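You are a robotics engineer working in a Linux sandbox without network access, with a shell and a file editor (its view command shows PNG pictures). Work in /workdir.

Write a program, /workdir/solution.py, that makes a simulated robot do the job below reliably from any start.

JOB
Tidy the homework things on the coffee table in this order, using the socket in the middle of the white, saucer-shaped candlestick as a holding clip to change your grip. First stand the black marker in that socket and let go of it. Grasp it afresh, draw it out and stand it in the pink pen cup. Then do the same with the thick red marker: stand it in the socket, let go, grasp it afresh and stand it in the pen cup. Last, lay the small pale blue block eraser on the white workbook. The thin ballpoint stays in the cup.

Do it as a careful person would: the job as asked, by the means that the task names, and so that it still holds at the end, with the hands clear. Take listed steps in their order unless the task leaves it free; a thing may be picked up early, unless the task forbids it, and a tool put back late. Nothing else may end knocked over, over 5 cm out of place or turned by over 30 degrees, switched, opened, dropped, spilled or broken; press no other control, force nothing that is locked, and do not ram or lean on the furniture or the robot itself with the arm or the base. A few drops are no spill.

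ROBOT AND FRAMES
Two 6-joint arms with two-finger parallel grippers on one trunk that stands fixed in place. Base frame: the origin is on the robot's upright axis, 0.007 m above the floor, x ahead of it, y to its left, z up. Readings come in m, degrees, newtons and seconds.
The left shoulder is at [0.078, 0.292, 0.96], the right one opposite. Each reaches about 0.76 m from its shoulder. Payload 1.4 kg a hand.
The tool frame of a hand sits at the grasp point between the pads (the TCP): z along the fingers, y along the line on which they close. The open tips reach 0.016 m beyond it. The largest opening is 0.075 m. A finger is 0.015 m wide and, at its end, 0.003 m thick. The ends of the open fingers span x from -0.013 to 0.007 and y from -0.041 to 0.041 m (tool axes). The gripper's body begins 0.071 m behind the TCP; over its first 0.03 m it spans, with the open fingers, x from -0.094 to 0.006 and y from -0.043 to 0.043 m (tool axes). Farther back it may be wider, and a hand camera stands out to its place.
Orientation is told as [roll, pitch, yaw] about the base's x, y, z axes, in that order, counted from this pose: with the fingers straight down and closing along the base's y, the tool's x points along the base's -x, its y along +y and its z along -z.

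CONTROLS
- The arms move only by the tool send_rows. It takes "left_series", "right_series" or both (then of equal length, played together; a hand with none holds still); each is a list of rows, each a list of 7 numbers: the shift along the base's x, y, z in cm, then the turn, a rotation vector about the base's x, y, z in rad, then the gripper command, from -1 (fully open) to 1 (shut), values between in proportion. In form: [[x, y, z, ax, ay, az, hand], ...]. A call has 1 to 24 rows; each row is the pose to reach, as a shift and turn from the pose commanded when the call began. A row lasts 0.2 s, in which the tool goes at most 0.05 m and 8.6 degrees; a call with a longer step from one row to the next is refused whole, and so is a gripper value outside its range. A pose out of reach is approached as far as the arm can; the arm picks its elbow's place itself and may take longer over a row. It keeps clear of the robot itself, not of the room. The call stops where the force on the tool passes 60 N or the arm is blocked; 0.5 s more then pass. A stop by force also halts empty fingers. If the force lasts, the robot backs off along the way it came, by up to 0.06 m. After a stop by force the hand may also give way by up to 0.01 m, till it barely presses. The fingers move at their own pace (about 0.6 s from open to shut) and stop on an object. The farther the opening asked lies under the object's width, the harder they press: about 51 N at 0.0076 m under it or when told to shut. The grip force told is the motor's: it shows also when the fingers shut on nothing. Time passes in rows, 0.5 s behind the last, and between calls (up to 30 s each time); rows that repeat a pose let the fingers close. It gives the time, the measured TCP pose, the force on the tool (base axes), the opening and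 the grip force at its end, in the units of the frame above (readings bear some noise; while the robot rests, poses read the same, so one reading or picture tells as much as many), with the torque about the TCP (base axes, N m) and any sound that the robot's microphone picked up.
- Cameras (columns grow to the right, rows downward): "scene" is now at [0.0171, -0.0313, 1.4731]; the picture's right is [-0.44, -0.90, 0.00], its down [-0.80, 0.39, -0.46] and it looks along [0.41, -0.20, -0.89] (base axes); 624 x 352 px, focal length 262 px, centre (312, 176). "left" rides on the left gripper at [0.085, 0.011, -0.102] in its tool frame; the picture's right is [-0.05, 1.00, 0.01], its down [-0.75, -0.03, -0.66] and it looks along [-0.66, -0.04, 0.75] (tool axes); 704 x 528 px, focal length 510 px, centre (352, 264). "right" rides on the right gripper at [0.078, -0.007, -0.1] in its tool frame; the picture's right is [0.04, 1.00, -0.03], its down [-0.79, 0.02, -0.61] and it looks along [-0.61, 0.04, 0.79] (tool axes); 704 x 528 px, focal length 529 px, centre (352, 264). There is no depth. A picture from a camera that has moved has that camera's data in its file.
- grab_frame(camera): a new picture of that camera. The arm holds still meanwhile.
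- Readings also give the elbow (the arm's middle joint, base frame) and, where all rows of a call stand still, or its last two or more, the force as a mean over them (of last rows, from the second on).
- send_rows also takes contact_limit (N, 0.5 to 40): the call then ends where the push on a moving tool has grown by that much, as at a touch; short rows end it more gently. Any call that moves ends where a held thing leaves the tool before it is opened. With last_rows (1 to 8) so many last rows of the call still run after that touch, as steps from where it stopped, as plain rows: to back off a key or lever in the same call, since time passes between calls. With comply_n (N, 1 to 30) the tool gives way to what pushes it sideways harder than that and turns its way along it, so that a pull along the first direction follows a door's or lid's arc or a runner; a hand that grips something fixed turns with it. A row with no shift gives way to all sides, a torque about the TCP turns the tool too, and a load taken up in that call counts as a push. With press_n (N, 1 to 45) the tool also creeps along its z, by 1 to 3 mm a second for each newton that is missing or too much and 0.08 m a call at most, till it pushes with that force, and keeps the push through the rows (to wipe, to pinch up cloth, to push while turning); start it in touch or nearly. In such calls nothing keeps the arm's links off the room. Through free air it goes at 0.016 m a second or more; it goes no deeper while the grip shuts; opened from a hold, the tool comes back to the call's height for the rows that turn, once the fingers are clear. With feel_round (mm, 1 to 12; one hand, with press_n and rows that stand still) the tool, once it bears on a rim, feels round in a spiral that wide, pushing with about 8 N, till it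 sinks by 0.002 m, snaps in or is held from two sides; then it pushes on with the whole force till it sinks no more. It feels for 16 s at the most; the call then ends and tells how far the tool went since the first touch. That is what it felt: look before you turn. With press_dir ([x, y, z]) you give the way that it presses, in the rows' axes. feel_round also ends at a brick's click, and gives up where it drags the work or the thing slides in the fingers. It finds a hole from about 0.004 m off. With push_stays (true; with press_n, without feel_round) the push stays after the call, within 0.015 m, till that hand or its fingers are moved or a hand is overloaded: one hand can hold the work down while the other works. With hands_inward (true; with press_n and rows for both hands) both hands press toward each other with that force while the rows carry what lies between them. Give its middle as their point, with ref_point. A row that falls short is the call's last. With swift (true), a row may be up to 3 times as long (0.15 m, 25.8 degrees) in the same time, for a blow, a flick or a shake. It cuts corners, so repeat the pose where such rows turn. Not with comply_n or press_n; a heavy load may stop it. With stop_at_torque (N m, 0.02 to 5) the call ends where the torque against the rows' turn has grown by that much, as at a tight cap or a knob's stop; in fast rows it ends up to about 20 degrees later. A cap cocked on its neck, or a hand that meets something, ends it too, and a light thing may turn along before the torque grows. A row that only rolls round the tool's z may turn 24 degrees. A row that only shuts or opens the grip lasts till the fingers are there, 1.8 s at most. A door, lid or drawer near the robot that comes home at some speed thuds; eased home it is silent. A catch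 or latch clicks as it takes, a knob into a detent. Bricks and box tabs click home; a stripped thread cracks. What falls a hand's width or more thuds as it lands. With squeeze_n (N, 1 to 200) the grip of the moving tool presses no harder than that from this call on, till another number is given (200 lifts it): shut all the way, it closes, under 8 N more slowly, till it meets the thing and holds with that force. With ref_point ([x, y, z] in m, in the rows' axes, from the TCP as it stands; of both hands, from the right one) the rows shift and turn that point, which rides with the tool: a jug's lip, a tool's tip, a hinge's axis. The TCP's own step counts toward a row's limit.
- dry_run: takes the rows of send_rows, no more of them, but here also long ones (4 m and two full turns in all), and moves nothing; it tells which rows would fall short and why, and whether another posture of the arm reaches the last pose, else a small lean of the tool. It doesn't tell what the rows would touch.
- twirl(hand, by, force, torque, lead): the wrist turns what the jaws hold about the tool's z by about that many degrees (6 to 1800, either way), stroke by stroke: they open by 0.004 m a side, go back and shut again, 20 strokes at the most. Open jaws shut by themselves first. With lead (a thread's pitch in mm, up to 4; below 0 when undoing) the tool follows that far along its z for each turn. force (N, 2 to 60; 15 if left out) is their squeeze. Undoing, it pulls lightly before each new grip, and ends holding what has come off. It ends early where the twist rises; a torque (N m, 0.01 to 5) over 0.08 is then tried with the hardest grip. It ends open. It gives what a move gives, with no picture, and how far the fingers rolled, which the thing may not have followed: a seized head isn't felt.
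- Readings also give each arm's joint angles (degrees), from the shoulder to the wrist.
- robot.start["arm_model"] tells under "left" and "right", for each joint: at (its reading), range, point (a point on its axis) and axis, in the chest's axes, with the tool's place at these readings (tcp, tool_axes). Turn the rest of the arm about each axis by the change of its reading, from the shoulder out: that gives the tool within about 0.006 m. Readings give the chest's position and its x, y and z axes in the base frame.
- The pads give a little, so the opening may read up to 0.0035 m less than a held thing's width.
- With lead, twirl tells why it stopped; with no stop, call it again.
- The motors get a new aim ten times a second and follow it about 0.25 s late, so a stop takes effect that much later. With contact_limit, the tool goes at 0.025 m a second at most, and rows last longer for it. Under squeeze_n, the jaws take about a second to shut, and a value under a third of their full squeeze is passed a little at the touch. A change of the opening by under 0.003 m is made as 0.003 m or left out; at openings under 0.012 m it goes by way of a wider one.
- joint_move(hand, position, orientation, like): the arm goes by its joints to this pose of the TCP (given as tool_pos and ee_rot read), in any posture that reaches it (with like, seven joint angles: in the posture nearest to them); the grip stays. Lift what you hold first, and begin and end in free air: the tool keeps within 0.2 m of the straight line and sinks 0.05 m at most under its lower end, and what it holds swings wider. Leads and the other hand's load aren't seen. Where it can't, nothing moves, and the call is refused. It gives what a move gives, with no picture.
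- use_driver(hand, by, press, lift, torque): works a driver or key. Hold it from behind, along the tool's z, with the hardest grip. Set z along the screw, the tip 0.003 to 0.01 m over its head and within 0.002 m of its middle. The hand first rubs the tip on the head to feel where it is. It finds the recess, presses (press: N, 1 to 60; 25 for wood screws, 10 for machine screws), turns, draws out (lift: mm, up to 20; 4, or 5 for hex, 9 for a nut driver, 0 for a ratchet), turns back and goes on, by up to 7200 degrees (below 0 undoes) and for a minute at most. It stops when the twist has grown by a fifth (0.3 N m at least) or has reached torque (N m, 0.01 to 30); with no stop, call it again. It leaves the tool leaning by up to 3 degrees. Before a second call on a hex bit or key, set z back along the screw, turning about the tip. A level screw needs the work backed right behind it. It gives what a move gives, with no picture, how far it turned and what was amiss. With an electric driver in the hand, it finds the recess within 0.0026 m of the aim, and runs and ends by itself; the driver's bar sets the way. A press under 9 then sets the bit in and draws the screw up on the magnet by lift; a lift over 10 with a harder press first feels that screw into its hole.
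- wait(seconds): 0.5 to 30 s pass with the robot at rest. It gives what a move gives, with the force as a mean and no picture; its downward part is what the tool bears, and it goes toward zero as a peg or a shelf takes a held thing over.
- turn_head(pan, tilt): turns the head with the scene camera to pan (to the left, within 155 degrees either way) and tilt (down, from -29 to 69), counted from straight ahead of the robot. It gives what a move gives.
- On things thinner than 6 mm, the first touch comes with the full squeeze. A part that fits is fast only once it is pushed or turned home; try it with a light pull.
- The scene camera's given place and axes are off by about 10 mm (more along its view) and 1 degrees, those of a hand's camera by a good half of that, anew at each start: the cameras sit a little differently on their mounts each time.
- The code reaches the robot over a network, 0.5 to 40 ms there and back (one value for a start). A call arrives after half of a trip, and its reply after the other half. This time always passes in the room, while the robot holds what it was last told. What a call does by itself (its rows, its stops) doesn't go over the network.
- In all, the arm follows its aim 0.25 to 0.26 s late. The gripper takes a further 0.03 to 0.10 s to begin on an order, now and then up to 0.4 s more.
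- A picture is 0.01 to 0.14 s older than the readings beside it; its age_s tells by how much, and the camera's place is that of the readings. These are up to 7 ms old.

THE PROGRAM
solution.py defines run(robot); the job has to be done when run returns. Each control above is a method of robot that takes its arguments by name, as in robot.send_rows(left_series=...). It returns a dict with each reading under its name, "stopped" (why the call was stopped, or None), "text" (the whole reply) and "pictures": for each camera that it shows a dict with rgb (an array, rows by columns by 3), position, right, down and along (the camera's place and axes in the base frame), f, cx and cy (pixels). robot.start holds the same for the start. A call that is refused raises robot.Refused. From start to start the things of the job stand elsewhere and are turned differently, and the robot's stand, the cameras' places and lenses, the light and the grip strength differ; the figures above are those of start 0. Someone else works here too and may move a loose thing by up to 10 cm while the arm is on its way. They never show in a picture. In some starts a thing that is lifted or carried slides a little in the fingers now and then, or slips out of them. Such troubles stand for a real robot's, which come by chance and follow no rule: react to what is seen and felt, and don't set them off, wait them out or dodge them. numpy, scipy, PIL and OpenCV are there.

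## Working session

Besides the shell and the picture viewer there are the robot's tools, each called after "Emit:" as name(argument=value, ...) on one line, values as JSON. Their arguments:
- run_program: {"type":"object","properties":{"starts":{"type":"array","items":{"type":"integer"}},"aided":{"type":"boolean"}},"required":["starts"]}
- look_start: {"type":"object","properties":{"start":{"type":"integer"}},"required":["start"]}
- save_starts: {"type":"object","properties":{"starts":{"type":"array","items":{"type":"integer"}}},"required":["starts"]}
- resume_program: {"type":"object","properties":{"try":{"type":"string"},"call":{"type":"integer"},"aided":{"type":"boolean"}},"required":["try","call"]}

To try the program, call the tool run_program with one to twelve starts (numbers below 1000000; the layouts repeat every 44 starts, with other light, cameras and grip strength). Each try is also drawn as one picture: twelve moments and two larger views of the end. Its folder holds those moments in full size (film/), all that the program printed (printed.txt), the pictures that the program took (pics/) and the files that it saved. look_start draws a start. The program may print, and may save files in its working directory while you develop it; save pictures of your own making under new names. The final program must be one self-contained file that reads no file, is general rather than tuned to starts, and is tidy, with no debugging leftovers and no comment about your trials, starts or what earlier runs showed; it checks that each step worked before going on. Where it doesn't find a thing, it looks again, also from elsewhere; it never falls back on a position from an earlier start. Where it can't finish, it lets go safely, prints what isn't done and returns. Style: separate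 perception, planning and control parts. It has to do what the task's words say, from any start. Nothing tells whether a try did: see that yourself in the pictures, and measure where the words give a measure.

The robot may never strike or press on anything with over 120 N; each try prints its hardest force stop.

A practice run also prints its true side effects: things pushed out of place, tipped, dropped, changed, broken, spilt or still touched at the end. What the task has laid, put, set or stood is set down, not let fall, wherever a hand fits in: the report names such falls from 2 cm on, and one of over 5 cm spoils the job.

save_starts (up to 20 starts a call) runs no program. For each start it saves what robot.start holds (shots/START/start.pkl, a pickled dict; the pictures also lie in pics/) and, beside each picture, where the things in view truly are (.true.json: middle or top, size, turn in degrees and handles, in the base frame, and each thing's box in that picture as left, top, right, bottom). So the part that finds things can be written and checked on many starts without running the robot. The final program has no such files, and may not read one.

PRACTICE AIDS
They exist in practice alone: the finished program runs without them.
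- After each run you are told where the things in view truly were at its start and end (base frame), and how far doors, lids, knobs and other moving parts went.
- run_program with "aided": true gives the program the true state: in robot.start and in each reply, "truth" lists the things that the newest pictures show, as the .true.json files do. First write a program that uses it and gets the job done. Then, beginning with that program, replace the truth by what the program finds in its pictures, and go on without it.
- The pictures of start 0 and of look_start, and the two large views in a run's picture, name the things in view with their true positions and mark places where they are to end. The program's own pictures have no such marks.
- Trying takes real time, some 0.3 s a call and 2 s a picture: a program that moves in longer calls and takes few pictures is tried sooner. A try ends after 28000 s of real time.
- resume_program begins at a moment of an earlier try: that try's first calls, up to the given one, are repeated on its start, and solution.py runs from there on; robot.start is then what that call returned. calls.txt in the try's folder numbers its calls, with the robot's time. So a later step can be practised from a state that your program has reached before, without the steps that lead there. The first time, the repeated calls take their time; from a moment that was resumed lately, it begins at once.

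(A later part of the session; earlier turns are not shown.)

```bash
cd /workdir/dev && wc -l parts/*.py && cat parts/p1_geometry.py parts/p2_fit.py
```

```text
  173 parts/p1_geometry.py
  490 parts/p2_fit.py
   80 parts/p2b_pens.py
  191 parts/p3_world.py
  367 parts/p4_plan.py
  152 parts/p5_control.py
  470 parts/p6_job.py
 1923 total
"""Tidy the homework things on the coffee table.

Each marker is stood in the candlestick's socket, let go, grasped afresh and stood in the pen
cup; then the eraser is laid on the workbook.

Parts: geometry, kinematics, perception, planning, control, and the job itself.
Lengths are in metres, angles in radians, poses are 4x4 matrices; most functions also take stacks.
"""
import copy
import itertools

import cv2
import numpy as np
from scipy import ndimage
from scipy.spatial.transform import Rotation

# ======================================================================================
# Geometry
# ======================================================================================

X, Y, Z = np.eye(3)
DEG = np.pi / 180
LEVEL = np.array([1.0, 1.0, 0.0])


def norm(v):
    return np.linalg.norm(v, axis=-1)


def dot(a, b):
    return (a * b).sum(-1)


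def unit(v):
    return v / np.maximum(norm(v), 1e-12)[..., None]


def times(amount, direction):
    return np.asarray(amount, float)[..., None] * direction


def heading(angle):
    return times(np.cos(angle), X) + times(np.sin(angle), Y)


def frame(rotation, origin):
    rotation, origin = np.asarray(rotation), np.asarray(origin)
    pose = np.zeros(np.broadcast_shapes(rotation.shape[:-2], origin.shape[:-1]) + (4, 4))
    pose[..., :3, :3], pose[..., :3, 3], pose[..., 3, 3] = rotation, origin, 1
    return pose


def shift(offset):
    return frame(np.eye(3), offset)


def turn(vector):
    vector = np.array(vector, float)
    rotation = Rotation.from_rotvec(vector.reshape(-1, 3)).as_matrix()
    return frame(rotation.reshape(vector.shape + (3,)), np.zeros(3))


def turn_of(pose):
    return Rotation.from_matrix(pose[..., :3, :3]).as_rotvec()


def swing(a, b):
    """The shortest turn that takes direction a to direction b."""
    normal = np.cross(a, b)
    return turn(times(np.arctan2(norm(normal), dot(a, b)), unit(normal)))


def nudge(twist):
    return shift(twist[..., :3]) @ turn(twist[..., 3:])


def origin(pose):
    return pose[..., :3, 3]


def axis(pose, index):
    return pose[..., :3, index]


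def inverse(pose):
    rotation = np.swapaxes(pose[..., :3, :3], -1, -2)
    return frame(rotation, -dot(rotation, origin(pose)[..., None, :]))


def place(pose, points):
    return points @ np.swapaxes(pose[..., :3, :3], -1, -2) + origin(pose)[..., None, :]


def segment_distance(points, a, b):
    offset, length = points - a, norm(b - a)
    along = offset @ unit(b - a)
    nearest = np.clip(along, 0, length)
    return np.sqrt(abs(np.einsum('...i,...i', offset, offset) + nearest * (nearest - 2 * along)))


def grid(*values):
    """Every combination of the given values, as one flat array for each."""
    return [v.ravel() for v in np.meshgrid(*values, indexing='ij')]


# ======================================================================================
# Kinematics. Joints: azimuth, shoulder, elbow, wrist pitch, wrist yaw, roll.
# ======================================================================================

SIDES = {'left': 1, 'right': -1}
ARM_ROOT = np.array([0.06, 0.30, 0.96])
SHOULDER, UPPER_ARM, FOREARM, WRIST = 0.02, 0.264, 0.2522, 0.074
TCP = np.array([0.044, 0.0, 0.1663])
STAND_EDGE_X, STAND_Z = 0.16, 0.88
FULLY_OPEN = 0.075


def arm_root(side):
    return ARM_ROOT * [1, SIDES[side], 1]


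def arm_frames(side, q):
    """The poses of elbow, wrist, flange and tool."""
    q = np.moveaxis(np.asarray(q), -1, 0)
    shoulder = shift(arm_root(side)) @ turn(times(q[0], Z)) @ shift(SHOULDER * X)
    elbow = shoulder @ turn(times(q[1], Y)) @ shift(UPPER_ARM * Z)
    wrist = elbow @ turn(times(q[2], Y)) @ shift(FOREARM * Z)
    flange = wrist @ turn(times(q[3], Y)) @ shift(WRIST * Z)
    tool = flange @ turn(times(q[4], -X)) @ turn(times(q[5], Z)) @ shift(TCP)
    return elbow, wrist, flange, tool


def tool_pose(side, q):
    return arm_frames(side, q)[-1]


def joints_for(side, tool):
    """Joint angles for a tool pose; beyond the reach the elbow comes out straight."""
    x, z = axis(tool, 0), axis(tool, 2)
    flange = origin(tool @ shift(-TCP)) - arm_root(side)
    azimuth = np.arctan2(flange[..., 1], flange[..., 0])
    ahead, aside = heading(azimuth), heading(azimuth + np.pi / 2)
    pitch = np.arctan2(dot(z, ahead), z[..., 2]) % (2 * np.pi)
    out = dot(flange, ahead) - SHOULDER - WRIST * np.sin(pitch)
    up = flange[..., 2] - WRIST * np.cos(pitch)
    bend = (out ** 2 + up ** 2 - UPPER_ARM ** 2 - FOREARM ** 2) / (2 * UPPER_ARM * FOREARM)
    elbow = np.arccos(np.clip(bend, -1, 1))
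    shoulder = np.arctan2(out, up) - np.arctan2(FOREARM * np.sin(elbow),
                                                UPPER_ARM + FOREARM * np.cos(elbow))
    across = unit(aside - times(dot(aside, z), z))
    roll = np.arctan2(dot(x, across), dot(x, np.cross(across, z)))
    yaw = np.arcsin(np.clip(dot(z, aside), -1, 1))
    return np.stack([azimuth, shoulder, elbow, pitch - shoulder - elbow, yaw, roll], -1)


def reach_margin(side, q):
    """Roughly how far the tool can still go before a joint ends or the arm meets the stand."""
    azimuth, shoulder, elbow, pitch, yaw, roll = np.moveaxis(q, -1, 0)
    inward = -SIDES[side] * azimuth / DEG
    lowest = np.interp(inward, [48, 55, 60, 65, 70, 85], [118, 109, 105, 103, 99, 60]) * DEG
    margins = [(UPPER_ARM + FOREARM) * (1 - np.cos(elbow / 2)) - 0.002 - 0.03 * (elbow <= 0),
               0.25 * (lowest - shoulder), 0.25 * (125 * DEG - elbow),
               0.25 * (100 * DEG - abs(azimuth)), 0.25 * (shoulder + 5 * DEG),
               0.15 * (88 * DEG - abs(pitch - 13.8 * DEG)),
               0.15 * (80 * DEG - abs(yaw)), 0.12 * (119 * DEG - abs(roll))]
    for part in np.linspace(0, 1, 6):
        reach = part * FOREARM
        out = SHOULDER + UPPER_ARM * np.sin(shoulder) + reach * np.sin(shoulder + elbow)
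        up = UPPER_ARM * np.cos(shoulder) + reach * np.cos(shoulder + elbow)
        before = np.maximum(ARM_ROOT[0] + out * np.cos(azimuth) - STAND_EDGE_X, 0)
        beside = np.maximum(abs(ARM_ROOT[2] + up - STAND_Z) - 0.013, 0)
        margins.append(np.hypot(before, beside) - 0.030 - 0.014 * part)
    return np.min(margins, 0)


# ======================================================================================
# Perception, 1: what is estimated
# ======================================================================================

class Unknown:
    """Numbers that are estimated, with a prior belief that they are near zero."""

    def __init__(self, *sigma):
        self.sigma = np.maximum(sigma, 1e-7)
        self.value = np.zeros(len(sigma))


def lathe(*profile):
    """Corner points of a convex solid of revolution about z, from (radius, height) pairs."""
    ring = heading(np.linspace(0, 2 * np.pi, 36, endpoint=False))
    return np.vstack([radius * ring + height * Z for radius, height in profile])


def block(length, width, height):
    return np.array(list(itertools.product((-.5, .5), (-.5, .5), (0, 1)))) * [length, width, height]


class Kind:
    """What a thing looks like: its convex shape, the cue that shows its edge, its colour test."""

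    def __init__(self, name, corners, cue, colour, size_sigma=(0.005, 0.005), yaw_step=180):
        self.name, self.corners, self.cue, self.colour = name, corners, cue, colour
        self.size = Unknown(*size_sigma)
        self.size_axes = [0, 1, 2] if len(size_sigma) == 3 else [0, 0, 1]
        self.yaws = np.arange(0, 180, yaw_step) * DEG
        self.rest = np.eye(4)

    def sized(self, points):
        return points * (1 + self.size.value[..., None, self.size_axes])

    def extent(self):
        return np.ptp(self.sized(self.corners), axis=0)


class Pen(Kind):
    """A pen's z runs from its middle to its cap; at rest it lies along x."""

    def __init__(self, name, length, radius, cue, colour):
        stations, radii = np.array([-0.5, 0.22, 0.5]) * length, np.array([0.92, 1, 0.62]) * radius
        super().__init__(name, lathe(*zip(radii, stations)), cue, colour, (0.03, 0.003), yaw_step=1.5)
        self.length, self.radius = length, radius
        self.rest = shift(radius * Z) @ turn(np.pi / 2 * Y)
        z = np.linspace(-0.485, 0.485, 40).reshape(4, 1, 10) * length
        y = np.where(z < stations[1], 0.93 * radius, np.interp(z, stations, radii)) * [[1], [-1]]
        self.flanks = (times(y, Y) + times(z, Z)).reshape(8, 10, 3)
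        arc = heading(np.linspace(-40, 40, 7) * DEG)
        self.marks = radii[:, None, None] * arc + times(stations, Z)[:, None]


CANDLESTICK = Kind('candlestick', lathe((0.0578, 0.009)), 'white',
                   lambda r, g, b: min(r, g, b) > max(45, 0.6 * max(r, g, b)))
SOCKET = Kind('socket', lathe((0.0105, 0.031)), 'dark', lambda r, g, b: True)
CUP = Kind('pen cup', lathe((0.0346, 0.051), (0.042, 0.124)), 'red',
           lambda r, g, b: r > 1.15 * g + 10)
WORKBOOK = Kind('workbook', block(0.297, 0.21, 0.014), 'white',
                lambda r, g, b: min(r, g, b) > max(60, 0.6 * max(r, g, b)), (0.01, 0.01, 0.01), 1.5)
ERASER = Kind('eraser', block(0.060, 0.0225, 0.026), 'blue',
              lambda r, g, b: b > max(50, 0.98 * r) and g > 0.98 * r, (0.06, 0.07, 0.07), 6)
BLACK = Pen('black marker', 0.215, 0.0075, 'bluish', lambda r, g, b: r < 1.15 * g + 8 and b < 1.4 * g + 8)
RED = Pen('red marker', 0.185, 0.0075, 'red', lambda r, g, b: r > 1.15 * g + 10)
BALLPOINT = Pen('ballpoint', 0.175, 0.004, 'dark', lambda r, g, b: True)

SOCKET_FLOOR, SOCKET_TOP = 0.005, 0.035
CUP_FLOOR, CUP_TOP, CUP_FLOOR_RADIUS, CUP_TOP_RADIUS = 0.004, 0.125, 0.0215, 0.038


class Table:
    """The table top; its height is measured, starting from that of a usual coffee table."""

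    def __init__(self):
        self.error = Unknown(0.04)

    def height(self):
        return 0.43 + self.error.value[..., 0]

    def pose(self, view=None):
        return shift(times(self.height(), Z))

    def unknowns(self):
        return [self.error]


class InHand:
    """The carrier of whatever rides with the hand that takes the picture."""

    def pose(self, view):
        return view.tool()

    def unknowns(self):
        return []


class Body:
    """A thing whose pose on its carrier is known up to an error that is estimated."""

    def __init__(self, kind, carrier, guess, sigma):
        self.kind, self.carrier, self.guess, self.error = kind, carrier, guess, Unknown(*sigma)
        self.cues, self.score = [kind.cue], 0.0

    def local(self):
        return self.guess @ nudge(self.error.value)

    def pose(self, view=None):
        return self.carrier.pose(view) @ self.local()

    def position(self):
        return origin(self.pose())

    def corners(self):
        return place(self.pose(), self.kind.sized(self.kind.corners))

    def in_camera(self, view, points):
        return place(inverse(view.camera()) @ self.pose(view), self.kind.sized(points))

    def unknowns(self):
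        return [self.error, self.kind.size, *self.carrier.unknowns()]

    def silhouette(self, pixels):
        """Indices of the corners along the outline, given the corners' pixels."""
        hull = cv2.convexHull(pixels.astype(np.float32), returnPoints=False)[:, 0]
        return np.r_[hull, hull[0]]


class Held(Body):
    """A thing between the pads: it can slide along them and turn about their line."""

    def __init__(self, kind, held):
        self.pivot = frame(held[:3, :3], 0.006 * Z)
        sigma = [0.0012, 0.0005, 0.005, 0.7 * DEG, 3 * DEG, 0]
        super().__init__(kind, InHand(), inverse(self.pivot) @ held, sigma)

    def local(self):
        return self.pivot @ nudge(self.error.value) @ self.guess

    def cap_up(self):
        """Whether a pen is held so that its cap will be on top."""
        return dot(origin(self.local()), axis(self.local(), 2)) < 0

    def grip(self):
        """The tool's pose in the frame at a pen's lower end."""
        return shift(self.kind.length / 2 * Z) @ turn(np.pi * Y * (not self.cap_up())) @ inverse(self.local())


class Finger(Body):
    """A finger's outline as the hand's own camera sees it: outer edge, tip, inner edge."""

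    EDGE = np.array([(6.1, 20.9, -47), (5.9, 7, -13.2), (5.4, 2.7, 13.7), (5, 1.3, 15),
                     (3.8, 0.1, 14.6), (-4.3, -0.6, 12.6), (-19.6, 0.2, -0.2), (-45, 2, -28)]) / 1000

    def __init__(self, sign, opening):
        edge = (self.EDGE + opening / 2 * Y) * [1, sign, 1]
        super().__init__(Kind('finger', edge, 'steady', None), InHand(), np.eye(4), np.zeros(6))

    def silhouette(self, pixels):
        return np.arange(len(pixels))


# ======================================================================================
# Perception, 2: pictures, and the fitting of outlines to their edges
# ======================================================================================

# Each cue turns a picture into one in which a thing is lighter than its ground,
# scaled so that a faint edge has a slope of about 1: (function of r, g, b; blur in pixels).
CUES = {
    'white': (lambda r, g, b: np.minimum(g, b) / 7, 0.7),
    'red': (lambda r, g, b: (r - g) / 5, 0.7),
    'blue': (lambda r, g, b: (1.6 * b - 0.6 * r) / 6, 0.7),
    'bluish': (lambda r, g, b: np.log((b + 15) / (r + 15)) / 0.007, 1.2),
    'dark': (lambda r, g, b: -np.log(r + g + 2 * b + 80) / 0.05, 0.7),
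}


def sample(image, pixels, mode=cv2.INTER_LINEAR):
    where = np.clip(pixels, -9999, 9999).astype(np.float32).reshape(len(pixels), -1, 2)
    return cv2.remap(image, where, None, mode).reshape(pixels.shape[:-1] + image.shape[2:])


def slopes_of(image):
    return np.dstack([cv2.Sobel(image, -1, 1, 0), cv2.Sobel(image, -1, 0, 1)]) / 8


def edge_strength(across, along):
    """The slope across an outline, as far as the picture's edge runs the outline's way."""
    return np.maximum(across - 1.5 * abs(along), 0)


def saturate(strength):
    return strength / (strength + 1)


class View:
    """One picture; subclasses know where its camera was."""

    def __init__(self, picture):
        self.rgb, self.focal = picture['rgb'], picture['f']
        self.centre = np.array([picture['cx'], picture['cy']]) - 0.5
        axes = Rotation.from_matrix(np.transpose([picture[k] for k in ('right', 'down', 'along')]))
        self.told = frame(axes.as_matrix(), picture['position'])
        self.free = np.pad(np.ones(np.subtract(self.rgb.shape[:2], 4), np.uint8), 2)
        self.cache, self.known_edges = {}, []

    def pixels(self, points):
        return points[..., :2] / np.maximum(points[..., 2:], 0.01) * self.focal + self.centre

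    def project(self, points):
        return self.pixels(place(inverse(self.camera()), points))

    def rays(self, pixels):
        """Directions in the camera's axes."""
        return unit(np.concatenate([(pixels - self.centre) / self.focal, 0 * pixels[..., :1] + 1], -1))

    def on_level(self, pixels, height):
        camera = self.camera()
        rays = self.rays(pixels) @ camera[:3, :3].T
        return origin(camera) + times((height - camera[2, 3]) / np.minimum(rays[..., 2], -0.05), rays)

    def shows(self, pixels):
        return sample(self.free, pixels, cv2.INTER_NEAREST) > 0

    def cue(self, name):
        """The cue's picture and its slopes."""
        if name not in self.cache:
            function, blur = CUES[name]
            image = cv2.GaussianBlur(function(*cv2.split(self.rgb.astype(np.float32))), (0, 0), blur)
            self.cache[name] = image, slopes_of(image)
        return self.cache[name]

    def colour_slopes(self):
        """The slopes of lightness and of two hues, along the rows and along the columns."""
        if 'colours' not in self.cache:
            r, g, b = cv2.split(np.log(self.rgb.astype(np.float32) + 18))
            parts = ((r + g + b) / 0.11, 0.6), ((r - g) / 0.05, 1.0), ((b - r) / 0.02, 1.2)
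            image = np.dstack([cv2.GaussianBlur(part, (0, 0), blur) for part, blur in parts])
            self.cache['colours'] = np.dsplit(slopes_of(image), 2)
            self.cache['colours'] = [np.ascontiguousarray(s) for s in self.cache['colours']]
        return self.cache['colours']

    def hide(self, pixels, margin):
        polygon = [np.clip(pixels, -9999, 9999).round().astype(np.int32)]
        cv2.fillPoly(self.free, polygon, 0)
        cv2.polylines(self.free, polygon, True, 0, 2 * margin)


class SceneView(View):
    def __init__(self, picture, mount_error):
        super().__init__(picture)
        self.mount_error, self.slack = mount_error, Unknown(*[0.003] * 3, *[0.2 * DEG] * 3)

    def camera(self):
        return self.told @ nudge(self.mount_error.value + self.slack.value)

    def unknowns(self):
        return [self.mount_error, self.slack]


class Calibration:
    """How an arm's joints and its camera's mount differ from what the robot tells."""

    def __init__(self, side):
        self.side, self.done = side, False
        self.joint_error = Unknown(*np.array([1, 1.3, 2.2, 3.5, 2, 3]) * DEG)
        self.mount_error = Unknown(0.006, 0.006, 0.012, *[0.6 * DEG] * 3)
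        self.latest = None

    def offset(self):
        return self.joint_error.value + self.latest.slack.value


class HandView(View):
    def __init__(self, picture, calibration, joints, opening):
        super().__init__(picture)
        self.calibration, self.joints, self.opening = calibration, joints, opening
        self.told_mount = inverse(tool_pose(calibration.side, joints)) @ self.told
        self.slack = Unknown(*[0.18 * DEG] * 6)

    def tool(self):
        error = self.calibration.joint_error.value + self.slack.value
        return tool_pose(self.calibration.side, self.joints + error)

    def mount(self):
        return self.told_mount @ nudge(self.calibration.mount_error.value)

    def camera(self):
        return self.tool() @ self.mount()

    def unknowns(self):
        return [self.calibration.joint_error, self.calibration.mount_error, self.slack]

    def hide_hand(self, margin=3):
        """Mask the hand and nothing else."""
        self.free = np.pad(np.ones(np.subtract(self.rgb.shape[:2], 4), np.uint8), 2)
        base = np.array([(-0.075, 0.002, -0.06), (0.006, 0, -0.08), (0.006, 0.028, -0.07)])
        finger = np.vstack([Finger.EDGE, base]) + (self.opening / 2 + 0.001 * (margin == 0)) * Y
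        body = np.array([(6, -70, -67), (6, 70, -67), (6, 70, -120), (6, -70, -120)]) / 1000
        for part in (finger, finger * [1, -1, 1], body):
            self.hide(self.pixels(place(inverse(self.mount()), part)), margin)


class Outline:
    """Points on a body's silhouette in one view, and the picture's edges that match them."""

    def __init__(self, body, view):
        self.body, self.view = body, view
        corners = body.kind.corners
        seen = body.in_camera(view, corners)
        pixels = view.pixels(seen)
        order = body.silhouette(pixels)
        sides = np.diff(pixels[order], axis=0)
        way = np.r_[0, np.cumsum(norm(np.diff(seen[order], axis=0)))]
        count = int(np.clip(norm(sides).sum() / 2.5, 32, 200))
        at = np.interp((np.arange(count) + 0.5) / count * way[-1], way, np.arange(len(way)))
        side, part = at.astype(int), (at % 1)[:, None]
        a, b = order[side], order[side + 1]
        self.points = corners[a] + part * (corners[b] - corners[a])
        self.pixels = view.pixels(seen[a] + part * (seen[b] - seen[a]))
        self.normals = unit(sides[side, ::-1] * [1, -1])
        self.visible = view.shows(self.pixels)
        self.weights = np.zeros(count)

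    def strength(self, pixels):
        """How strong an edge like the outline's the picture has at these pixels."""
        best = 0
        for cue in self.body.cues:
            slope = sample(self.view.cue(cue)[1], pixels)
            across, along = (ndimage.uniform_filter1d(dot(slope, direction), 3, mode='wrap')
                             for direction in (-self.normals, self.normals[:, ::-1] * [1, -1]))
            best = np.maximum(best, edge_strength(abs(across) if cue == 'steady' else across, along))
        return best * self.view.shows(pixels)

    def support(self, faint=1.0):
        """From 0 to 1, how well each point lies on an edge, with the unknowns as they are now."""
        return saturate(self.strength(self.view.pixels(self.body.in_camera(self.view, self.points))) / faint)

    def match(self, reach):
        """Move each point along its normal to the best edge within reach."""
        steps = np.linspace(-reach, reach, 25)
        strength = self.strength(self.pixels + steps[:, None, None] * self.normals)
        best = (np.sqrt(strength) * (1 - 0.25 * (steps[:, None] / reach) ** 2)).argmax(0)
        self.pixels = self.pixels + times(steps[best], self.normals)
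        self.weights = saturate(strength.T[np.arange(len(best)), best]) * self.visible
        return self

    def score(self, reach=1.0):
        """From 0 to 1, how much of the visible outline, on all its sides, lies on edges."""
        if self.visible.mean() < 0.15:
            return 0.0
        steps = np.linspace(-reach, reach, 2 * int(np.ceil(reach)) + 1)
        support = saturate(self.strength(self.pixels + steps[:, None, None] * self.normals).max(0))
        support, normals = support[self.visible], self.normals[self.visible]
        lopsided = norm((support - support.mean()) @ normals) / len(support)
        return (support.mean() - 0.7 * lopsided) * min(1, 0.6 + 0.6 * self.visible.mean())

    def has_its_colour(self):
        seen = self.pixels[self.visible]
        if len(seen) < 5:
            return False
        inside = 0.65 * seen + 0.35 * seen.mean(0)
        colours = sample(self.view.rgb, inside).astype(float)
        return np.mean([self.body.kind.colour(*colour) for colour in colours]) > 0.4

    def misfit(self):
        return dot(self.view.pixels(self.body.in_camera(self.view, self.points)) - self.pixels,
                   self.normals)

    def unknowns(self):
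        return self.body.unknowns() + self.view.unknowns()


def linearise(function, unknowns, step=1e-6):
    """The function's value and its slopes, from one call on a stack of changed unknowns."""
    values = [u.value for u in unknowns]
    count = sum(map(len, values))
    changes = np.split(step * np.eye(count + 1, count, -1), np.cumsum([len(v) for v in values]), 1)
    for u, change in zip(unknowns, changes):
        u.value = u.value + change
    result = function()
    for u, value in zip(unknowns, values):
        u.value = value
    return result[0], (result[1:] - result[0]) / step


def adjust(outlines, unknowns, tolerance, rounds=2):
    """Robust least squares: change the unknowns so that the outlines lie on their edges."""
    ends = np.cumsum([len(u.value) for u in unknowns])
    columns = {u: np.arange(end - len(u.value), end) for u, end in zip(unknowns, ends)}
    sigma = np.concatenate([u.sigma for u in unknowns])
    for _ in range(rounds):
        matrix = np.eye(len(sigma))
        pull = -np.concatenate([u.value for u in unknowns]) / sigma
        for outline in outlines:
            used = [u for u in outline.unknowns() if u in columns]
            misfit, slopes = linearise(outline.misfit, used)
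            index = np.concatenate([columns[u] for u in used])
            slopes = slopes * sigma[index, None]
            weights = 0.2 * outline.weights / (1 + (misfit / tolerance) ** 2) ** 2
            matrix[np.ix_(index, index)] += (slopes * weights) @ slopes.T
            pull[index] -= (slopes * weights) @ misfit
        step = np.linalg.solve(matrix, pull) * sigma
        for u in unknowns:
            u.value = u.value + step[columns[u]]


def fit(bodies, views, unknowns, reaches=(6, 4, 2.5, 2)):
    """Pull the bodies' outlines onto the pictures' edges; gives the matched outlines."""
    for reach in reaches:
        outlines = [Outline(body, view).match(reach) for body in bodies for view in views]
        adjust(outlines, unknowns, reach)
    for outline in outlines:
        outline.weights = outline.weights / (1 + (outline.misfit() / 1.5) ** 2) ** 2
    return outlines


def best_fit(bodies, views, least):
    """Fit each of these guesses to the views; gives the one that fits best, if well enough."""
    best = None
    for body in bodies:
        fit([body], views, [body.error])
        outlines = [Outline(body, view) for view in views]
        body.score = np.mean([o.score() * o.has_its_colour() for o in outlines])
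        if body.score > least:
            best, least = body, body.score
    return best


def fit_fingers(views):
    """Find the camera's mount from the open fingers, the only edges that all views share."""
    doubled = 0
    for view in views:
        slope = view.cue('dark')[1] @ [1, 1j]
        doubled = doubled + slope ** 2 / (abs(slope) ** 2 + 0.3) / len(views)
    slope = 12 * np.sqrt(doubled) * abs(doubled) ** 1.5
    view = views[0]
    view.cache['steady'] = None, np.dstack([slope.real, slope.imag]).astype(np.float32)
    fingers = [Finger(sign, view.opening) for sign in (1, -1)]
    error = view.calibration.mount_error
    outlines = [Outline(finger, view) for finger in fingers]
    across = np.arange(-0.016, 0.0161, 0.0008)
    trials = []
    for depth in np.arange(-0.03, 0.031, 0.003):
        error.value = np.stack(grid(across, across, depth, 0, 0, 0), -1)
        support = sum(outline.support().mean(-1) for outline in outlines)
        trials.append((support.max(), tuple(error.value[support.argmax()])))
    error.value = np.array(max(trials)[1])
    return fit(fingers, [view], [error], reaches=(5, 4, 3, 2, 2))


def sweep(view, make, centre, radius, count):
    """The best few places and turns on the table for an outline, as bodies made by `make`."""
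    first = make(centre, 0.0)
    corners = first.corners()
    level, reach = corners[:, 2].mean(), norm(np.ptp(corners, axis=0))
    centre = np.r_[centre[:2], level]
    cell = max(0.0016, 0.7 * norm(centre - origin(view.camera())) / view.focal)
    inner, border = int(radius / cell), int(0.6 * reach / cell)
    ticks = np.arange(-inner - border, inner + border + 1) * cell
    pixels = view.project(centre + times(ticks[None, :], X) + times(ticks[:, None], Y))
    slope = slopes_of(sample(view.cue(first.kind.cue)[0], pixels))
    free = cv2.erode(view.shows(pixels).astype(np.float32), np.ones((3, 3)))
    edges = []
    for c, s, _ in heading(np.arange(24) * 15 * DEG).tolist():
        strength = edge_strength(-c * slope[..., 0] - s * slope[..., 1], s * slope[..., 0] - c * slope[..., 1])
        edges.append(saturate(strength) * free)
    size = 2 * inner + 1
    scores = []
    for yaw in first.kind.yaws:
        spots = view.on_level(Outline(make(centre, yaw), view).pixels, level) - centre
        normals = np.cross(Z, np.roll(spots, -1, 0) - np.roll(spots, 1, 0))
        bins = np.round(np.arctan2(normals[:, 1], normals[:, 0]) / (15 * DEG)).astype(int) % 24
        halves = (spots @ heading(yaw + np.pi / 2) > 0).astype(int)
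        cells = np.clip(np.round(spots / cell).astype(int) + border, 0, 2 * border)
        support, seen = np.zeros((2, 2, size, size), np.float32)
        for i in np.linspace(0, len(spots) - 1, 48).astype(int):
            window = np.s_[cells[i, 1]:cells[i, 1] + size, cells[i, 0]:cells[i, 0] + size]
            support[halves[i]] += edges[bins[i]][window]
            seen[halves[i]] += free[window]
        support /= seen + 8
        scores.append(support[0] * support[1])
    scores = np.array(scores)
    top = scores.max(0)
    rows, columns = np.nonzero((top == ndimage.maximum_filter(top, 9)) & (top > 0.02))
    order = np.argsort(-top[rows, columns])[:count]
    return [make(centre + cell * np.array([c - inner, r - inner, 0]), first.kind.yaws[scores[:, r, c].argmax()])
            for r, c in zip(rows[order], columns[order])]
```

```bash
cd /workdir/dev && cat parts/p2b_pens.py parts/p3_world.py
```

```text
# ======================================================================================
# Perception, 3: pens. They are glossy and mirror their surroundings, so they are known by
# their edges alone, whichever side is lighter: both flanks, both ends and the cap's groove.
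# ======================================================================================

def pen_edges(body, view):
    """How clearly the picture shows each piece of the flanks, and each of the three marks."""
    pose = inverse(view.camera()) @ body.pose(view)
    middle, along = origin(pose), axis(pose, 2)
    front = unit(times(dot(middle, along), along) - middle)
    facing = frame(np.stack([front, np.cross(along, front), along], -1), middle)[..., None, :, :]
    way = unit(view.pixels(middle + 0.001 * along) - view.pixels(middle))[..., None, None, :]
    marks = body.kind.marks
    hidden_face = marks[:, :1, 2] * (dot(middle, along)[..., None, None] + marks[:, :1, 2]) > 0
    marks = np.where((hidden_face | [[False], [True], [False]])[..., None], marks, marks * [-1, 1, 1])

    def clearness(groups, normal, play):
        points = place(facing, groups)
        pixels = view.pixels(points)
        shown = view.shows(pixels)
        share = (shown / np.maximum(shown.sum(-1, keepdims=True), 5)).astype(np.float32)[..., None, :]
        play = np.clip(0.00045 * view.focal / points[..., 2:].mean(-2, keepdims=True), play, 2.2)
        best = 0
        for step, weight in ((-play, 0.75), (0, 1), (play, 0.75)):
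            slopes = [share @ sample(s, pixels + step * normal) for s in view.colour_slopes()]
            slope = np.stack(slopes, -1)[..., 0, :, :]
            across, aslant = norm(dot(slope, normal)), norm(dot(slope, normal[..., ::-1] * [1, -1]))
            best = np.maximum(best, weight * (across - aslant))
        return np.where(shown.mean(-1) > 0.35, saturate(best / 1.5), np.nan)

    return clearness(body.kind.flanks, way[..., ::-1] * [1, -1], 0.9), clearness(marks, way, 1.5)


def pen_likeness(body, views):
    """From 0 to 1, how much the pictures look like the pen at its present pose."""
    logs = [np.log(0.12 + np.nan_to_num(clear, nan=0.25)).mean(-1)
            for view in views for clear in pen_edges(body, view)]
    return np.exp(np.mean(logs, 0)) - 0.12


def climb(body, views, *searches):
    """Move a pen to where it looks most alike; a search maps its errors' indices to (span, step)."""
    for search in searches:
        offsets = [[0.0]] * 6
        for index, (span, step) in search.items():
            offsets[index] = np.arange(-span, span + step / 2, step)
        trials = body.error.value + np.stack(grid(*offsets), -1)
        body.error.value = trials
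        likeness = pen_likeness(body, views)
        best = (likeness - 0.02 * np.log1p(norm(trials / body.error.sigma) ** 2)).argmax()
        body.error.value, body.score = trials[best], likeness[best]
    return body


def most_alike(bodies, least):
    return max([body for body in bodies if body.score > least], key=lambda body: body.score, default=None)


# A pen's errors: shifts along its x (down, as it lies), y (aside) and z, and turns about x and y.
SINK, ASIDE, SLIDE, VEER, PITCH = range(5)
ACROSS = {ASIDE: (0.009, 0.0006), VEER: (3 * DEG, 0.5 * DEG)}
ACROSS_FINELY = {ASIDE: (0.0015, 0.00025), VEER: (1.25 * DEG, 0.25 * DEG)}
LENGTHWISE = {SLIDE: (0.09, 0.001)}
SHIFT_FINELY = {SINK: (0.002, 0.001), ASIDE: (0.001, 0.0005), SLIDE: (0.004, 0.0005)}
PITCH_FINELY = {SINK: (0.003, 0.0005), PITCH: (2 * DEG, 0.25 * DEG)}
IN_THE_FINGERS = {PITCH: (16 * DEG, 0.4 * DEG), SLIDE: (0.05, 0.0008)}


def measure_held(load, views):
    """How a pen sits in the fingers, and how clearly each of its marks shows at best."""
    views = [copy.copy(view) for view in views]
    for view in views:
        view.hide_hand(margin=0)
        for edge in view.known_edges:
            cv2.polylines(view.free, [edge.round().astype(np.int32)], True, 0, 7)
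    held = climb(Held(load.kind, load.local()), views,
                 ACROSS_FINELY, IN_THE_FINGERS, ACROSS_FINELY, PITCH_FINELY, SHIFT_FINELY)
    return held, np.max([np.nan_to_num(pen_edges(held, view)[1]) for view in views], 0)


# ======================================================================================
# Perception, 4: where the things are
# ======================================================================================

UNSURE_LIFTS = (-0.05, -0.025, 0.0, 0.025, 0.05)


def pen_ends(pose, pen):
    """The plain end and the cap end."""
    return place(pose, np.outer([-0.5, 0.5], pen.length * Z))


def footing(body):
    """The level frame under a resting thing."""
    pose = body.pose() @ inverse(body.kind.rest)
    return shift(origin(pose)) @ turn(np.arctan2(pose[1, 0], pose[0, 0]) * Z)


class World:
    """The things' places and the cameras' errors, adjusted together over all sightings."""

    def __init__(self):
        self.table = Table()
        self.things = {}
        self.sightings = []
        self.supported, self.last_place = [], {}
        self.scene_mount = Unknown(0.01, 0.01, 0.015, *[1 * DEG] * 3)

    def resting(self, kind, position, yaw, play, lift=0.0):
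        """A thing that rests on the table; play is how far its height may seem off."""
        guess = shift(position * LEVEL + lift * Z) @ turn(yaw * Z) @ kind.rest
        if isinstance(kind, Pen):
            return Body(kind, self.table, guess, [play, 0.03, 0.03, 0.2, 0.7 * DEG, 0])
        turns = len(kind.yaws) > 1
        return Body(kind, self.table, guess, [0.03, 0.03, play, 3 * play, 3 * play, 0.2 * turns])

    def detect(self, view, kind, centre, radius, lifts=(0.0,), least=0.45):
        """Search the table round a point for a resting thing, in one picture."""
        play = 0.02 if lifts is UNSURE_LIFTS else 0.005
        guesses = []
        for lift in lifts:
            guesses += sweep(view, lambda at, yaw: self.resting(kind, at, yaw, play, lift),
                             centre, radius, 5 if len(lifts) == 1 else 2)
        return best_fit(guesses, [view], least)

    def detect_pen(self, view, pen, centre, radius, least=0.48):
        """Search the table round a point for a lying marker, in one picture."""
        guesses = sweep(view, lambda at, yaw: self.resting(pen, at, yaw, 0.003), centre, radius, 10)
        found = []
        for base in map(footing, guesses + [self.things[pen]] if pen in self.things else guesses):
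            for flip in (0, np.pi):
                body = self.resting(pen, origin(base), turn_of(base)[2] + flip, 0.003)
                found.append(climb(body, [view], ACROSS_FINELY, LENGTHWISE, ACROSS, LENGTHWISE,
                                   ACROSS_FINELY, SHIFT_FINELY))
        found = [body for body in found if Outline(body, view).has_its_colour()]
        self.debug = found
        return most_alike(found, least)

    def track_pen(self, view, pen):
        """Refine a marker's place sideways from a picture of a part of it; tells whether it is there."""
        known = self.things[pen]
        body = Body(pen, known.carrier, known.local(), [0.002, 0.002, 0.003, DEG, DEG, 0])
        towards = place(inverse(body.pose()), origin(view.camera())[None])[0]
        if known.carrier is not self.table:
            body.guess = body.guess @ turn(np.arctan2(towards[1], towards[0]) * Z)
        climb(body, [view], ACROSS, {SLIDE: (0.012, 0.0006)}, ACROSS_FINELY)
        flanks, marks = pen_edges(body, view)
        body.error.value[SLIDE] = 0
        there = np.nansum(flanks) > 0.45 * max(2, np.isfinite(flanks).sum()) and not np.all(marks < 0.25)
        if there and Outline(body, view).has_its_colour():
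            self.things[pen] = body
        return self.things[pen] is body

    def detect_socket(self, view, known, radius):
        """Find the candlestick near a known place by its hole, where little else of it shows."""
        found = Body(CANDLESTICK, self.table, known.local(), [radius / 2, radius / 2, 0, 0, 0, 0])
        parts = [found, Body(SOCKET, found, np.eye(4), np.zeros(6))]
        outlines = [Outline(part, view) for part in parts]
        offsets = np.linspace(-radius, radius, 41)
        found.error.value = np.stack(grid(offsets, offsets, 0, 0, 0, 0), -1)
        support = sum(weight * outline.support(3).mean(-1) for weight, outline in zip((2, 1), outlines))
        found.error.value = found.error.value[support.argmax()]
        fit(parts, [view], [found.error], reaches=(3, 2, 2))
        rim, hole = (Outline(part, view) for part in parts)
        view.known_edges.append(hole.pixels)
        rim_agrees = rim.visible.sum() < 6 or rim.support()[rim.visible].mean() > 0.35
        return found if rim.score() > 0.5 or rim_agrees and hole.score() > 0.35 else None

    def put(self, kind, base, lift=0.0):
        """Believe from now on that a thing rests at this footing, whatever was sighted before."""
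        self.things[kind] = self.resting(kind, origin(base), turn_of(base)[2], 0.001, lift)
        for pen in self.pens_in(kind):
            pen.carrier = self.things[kind]

    def sighted(self, found, view, same_within=0.01):
        """Take in a detection; gives how far the thing is from where it was believed to be."""
        kind, known = found.kind, self.things.get(found.kind)
        gap = ground_gap(found, known) if known else np.inf
        self.last_place[kind] = found.position()
        if isinstance(kind, Pen):
            self.things[kind] = found
            return gap
        if gap > same_within:
            self.put(kind, footing(found))
        elif len(kind.yaws) > 1 and dot(axis(footing(found), 0), axis(footing(known), 0)) < 0:
            found = reverse(found)
        outline, = fit([found], [view], [found.error], reaches=(2.5, 2))
        outline.body = self.things[kind]
        outline.weights *= 1.0 if kind is CANDLESTICK else 0.4
        self.sightings.append(outline)
        return gap

    def refine(self):
        """Adjust everything to all sightings, and drop those that don't agree with the rest."""
        while self.sightings:
            unknowns = list(dict.fromkeys(u for s in self.sightings for u in s.unknowns()))
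            adjust(self.sightings, unknowns, tolerance=1000, rounds=3)
            errors = [np.average(s.misfit() ** 2, weights=s.weights + 1e-9) for s in self.sightings]
            if max(errors) < 2.5 ** 2:
                return
            del self.sightings[np.argmax(errors)]

    def standing(self, pen, holder, foot, lean, cap_up):
        """A pen that stands in a holder, with its lower end at foot (holder's axes)."""
        guess = shift(foot + lean * pen.length / 2) @ swing(Z, lean) @ turn(np.pi * X * (not cap_up))
        sigma = [0.004, 0.004, 0.0015, 2.5 * DEG, 2.5 * DEG, 0]
        return Body(pen, self.things[holder], guess, sigma)

    def detect_standing(self, views, pen, holder, cap_up=True, least=0.42):
        """Find how a pen leans in the socket or in the cup."""
        if holder is CANDLESTICK:
            leans = np.stack(grid(*[np.arange(-0.34, 0.341, 0.007)] * 2, 0), -1)
            leans = leans[norm(leans) < 0.34]
            feet, leans = SOCKET_FLOOR * Z - 0.013 * leans, unit(Z + leans)
        else:
            out, foot_way, way = grid([0.4, 1], np.arange(0, 360, 30) * DEG, np.arange(0, 360, 1.2) * DEG)
            feet = times(out * (CUP_FLOOR_RADIUS - pen.radius), heading(foot_way)) + CUP_FLOOR * Z
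            leans = unit((CUP_TOP_RADIUS - pen.radius) * heading(way) + CUP_TOP * Z - feet)
        likeness = pen_likeness(self.standing(pen, holder, feet, leans, cap_up), views)
        found = []
        for _ in range(6):
            best = likeness.argmax()
            found.append(climb(self.standing(pen, holder, feet[best], leans[best], cap_up), views,
                               *[PITCH_FINELY, ACROSS_FINELY, SHIFT_FINELY] * 2))
            likeness[norm(leans - leans[best]) < 0.04] = 0
        self.debug = found
        return most_alike(found, least)

    def holder_of(self, kind):
        return getattr(getattr(self.things.get(kind), 'carrier', None), 'kind', None)

    def pens_in(self, holder):
        return [body for kind, body in self.things.items() if self.holder_of(kind) is holder]

    def capsules(self, without=()):
        """The things as obstacles: (one end, other end, radius)."""
        found = []
        for kind, body in self.things.items():
            pose = body.pose()
            if kind in without:
                continue
            if isinstance(kind, Pen):
                found.append((*pen_ends(pose, kind), kind.radius))
            elif kind is CUP:
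                found.append((*place(pose, np.outer([0.03, 0.1], Z)), 0.046))
                if BALLPOINT not in self.things:
                    found.append((*place(pose, np.outer([0.13, 0.13], Z)), 0.068))
            elif kind is CANDLESTICK:
                found.append((*place(pose, np.outer([-0.05, -0.05], Z)), 0.09))
            elif kind is ERASER:
                found.append((*place(pose, np.outer([-0.022, 0.022], X) + 0.013 * Z), 0.018))
            else:
                for y in np.linspace(-0.093, 0.093, 7):
                    found.append((*place(pose, np.outer([-0.138, 0.138], X) + y * Y), 0.017))
        return found


def reverse(body):
    """The same resting thing, turned end for end."""
    rest = body.kind.rest
    guess = body.local() @ inverse(rest) @ turn(np.pi * Z) @ rest
    return Body(body.kind, body.carrier, guess, body.error.sigma)


def ground_gap(a, b):
    """How far apart two estimates of a resting thing are; along a pen it counts less."""
    change = inverse(footing(b)) @ footing(a)
    weights = [0.4, 1, 0] if isinstance(a.kind, Pen) else LEVEL
    return norm(origin(change) * weights) + 0.3 * a.kind.extent().max() * abs(change[1, 0])
```

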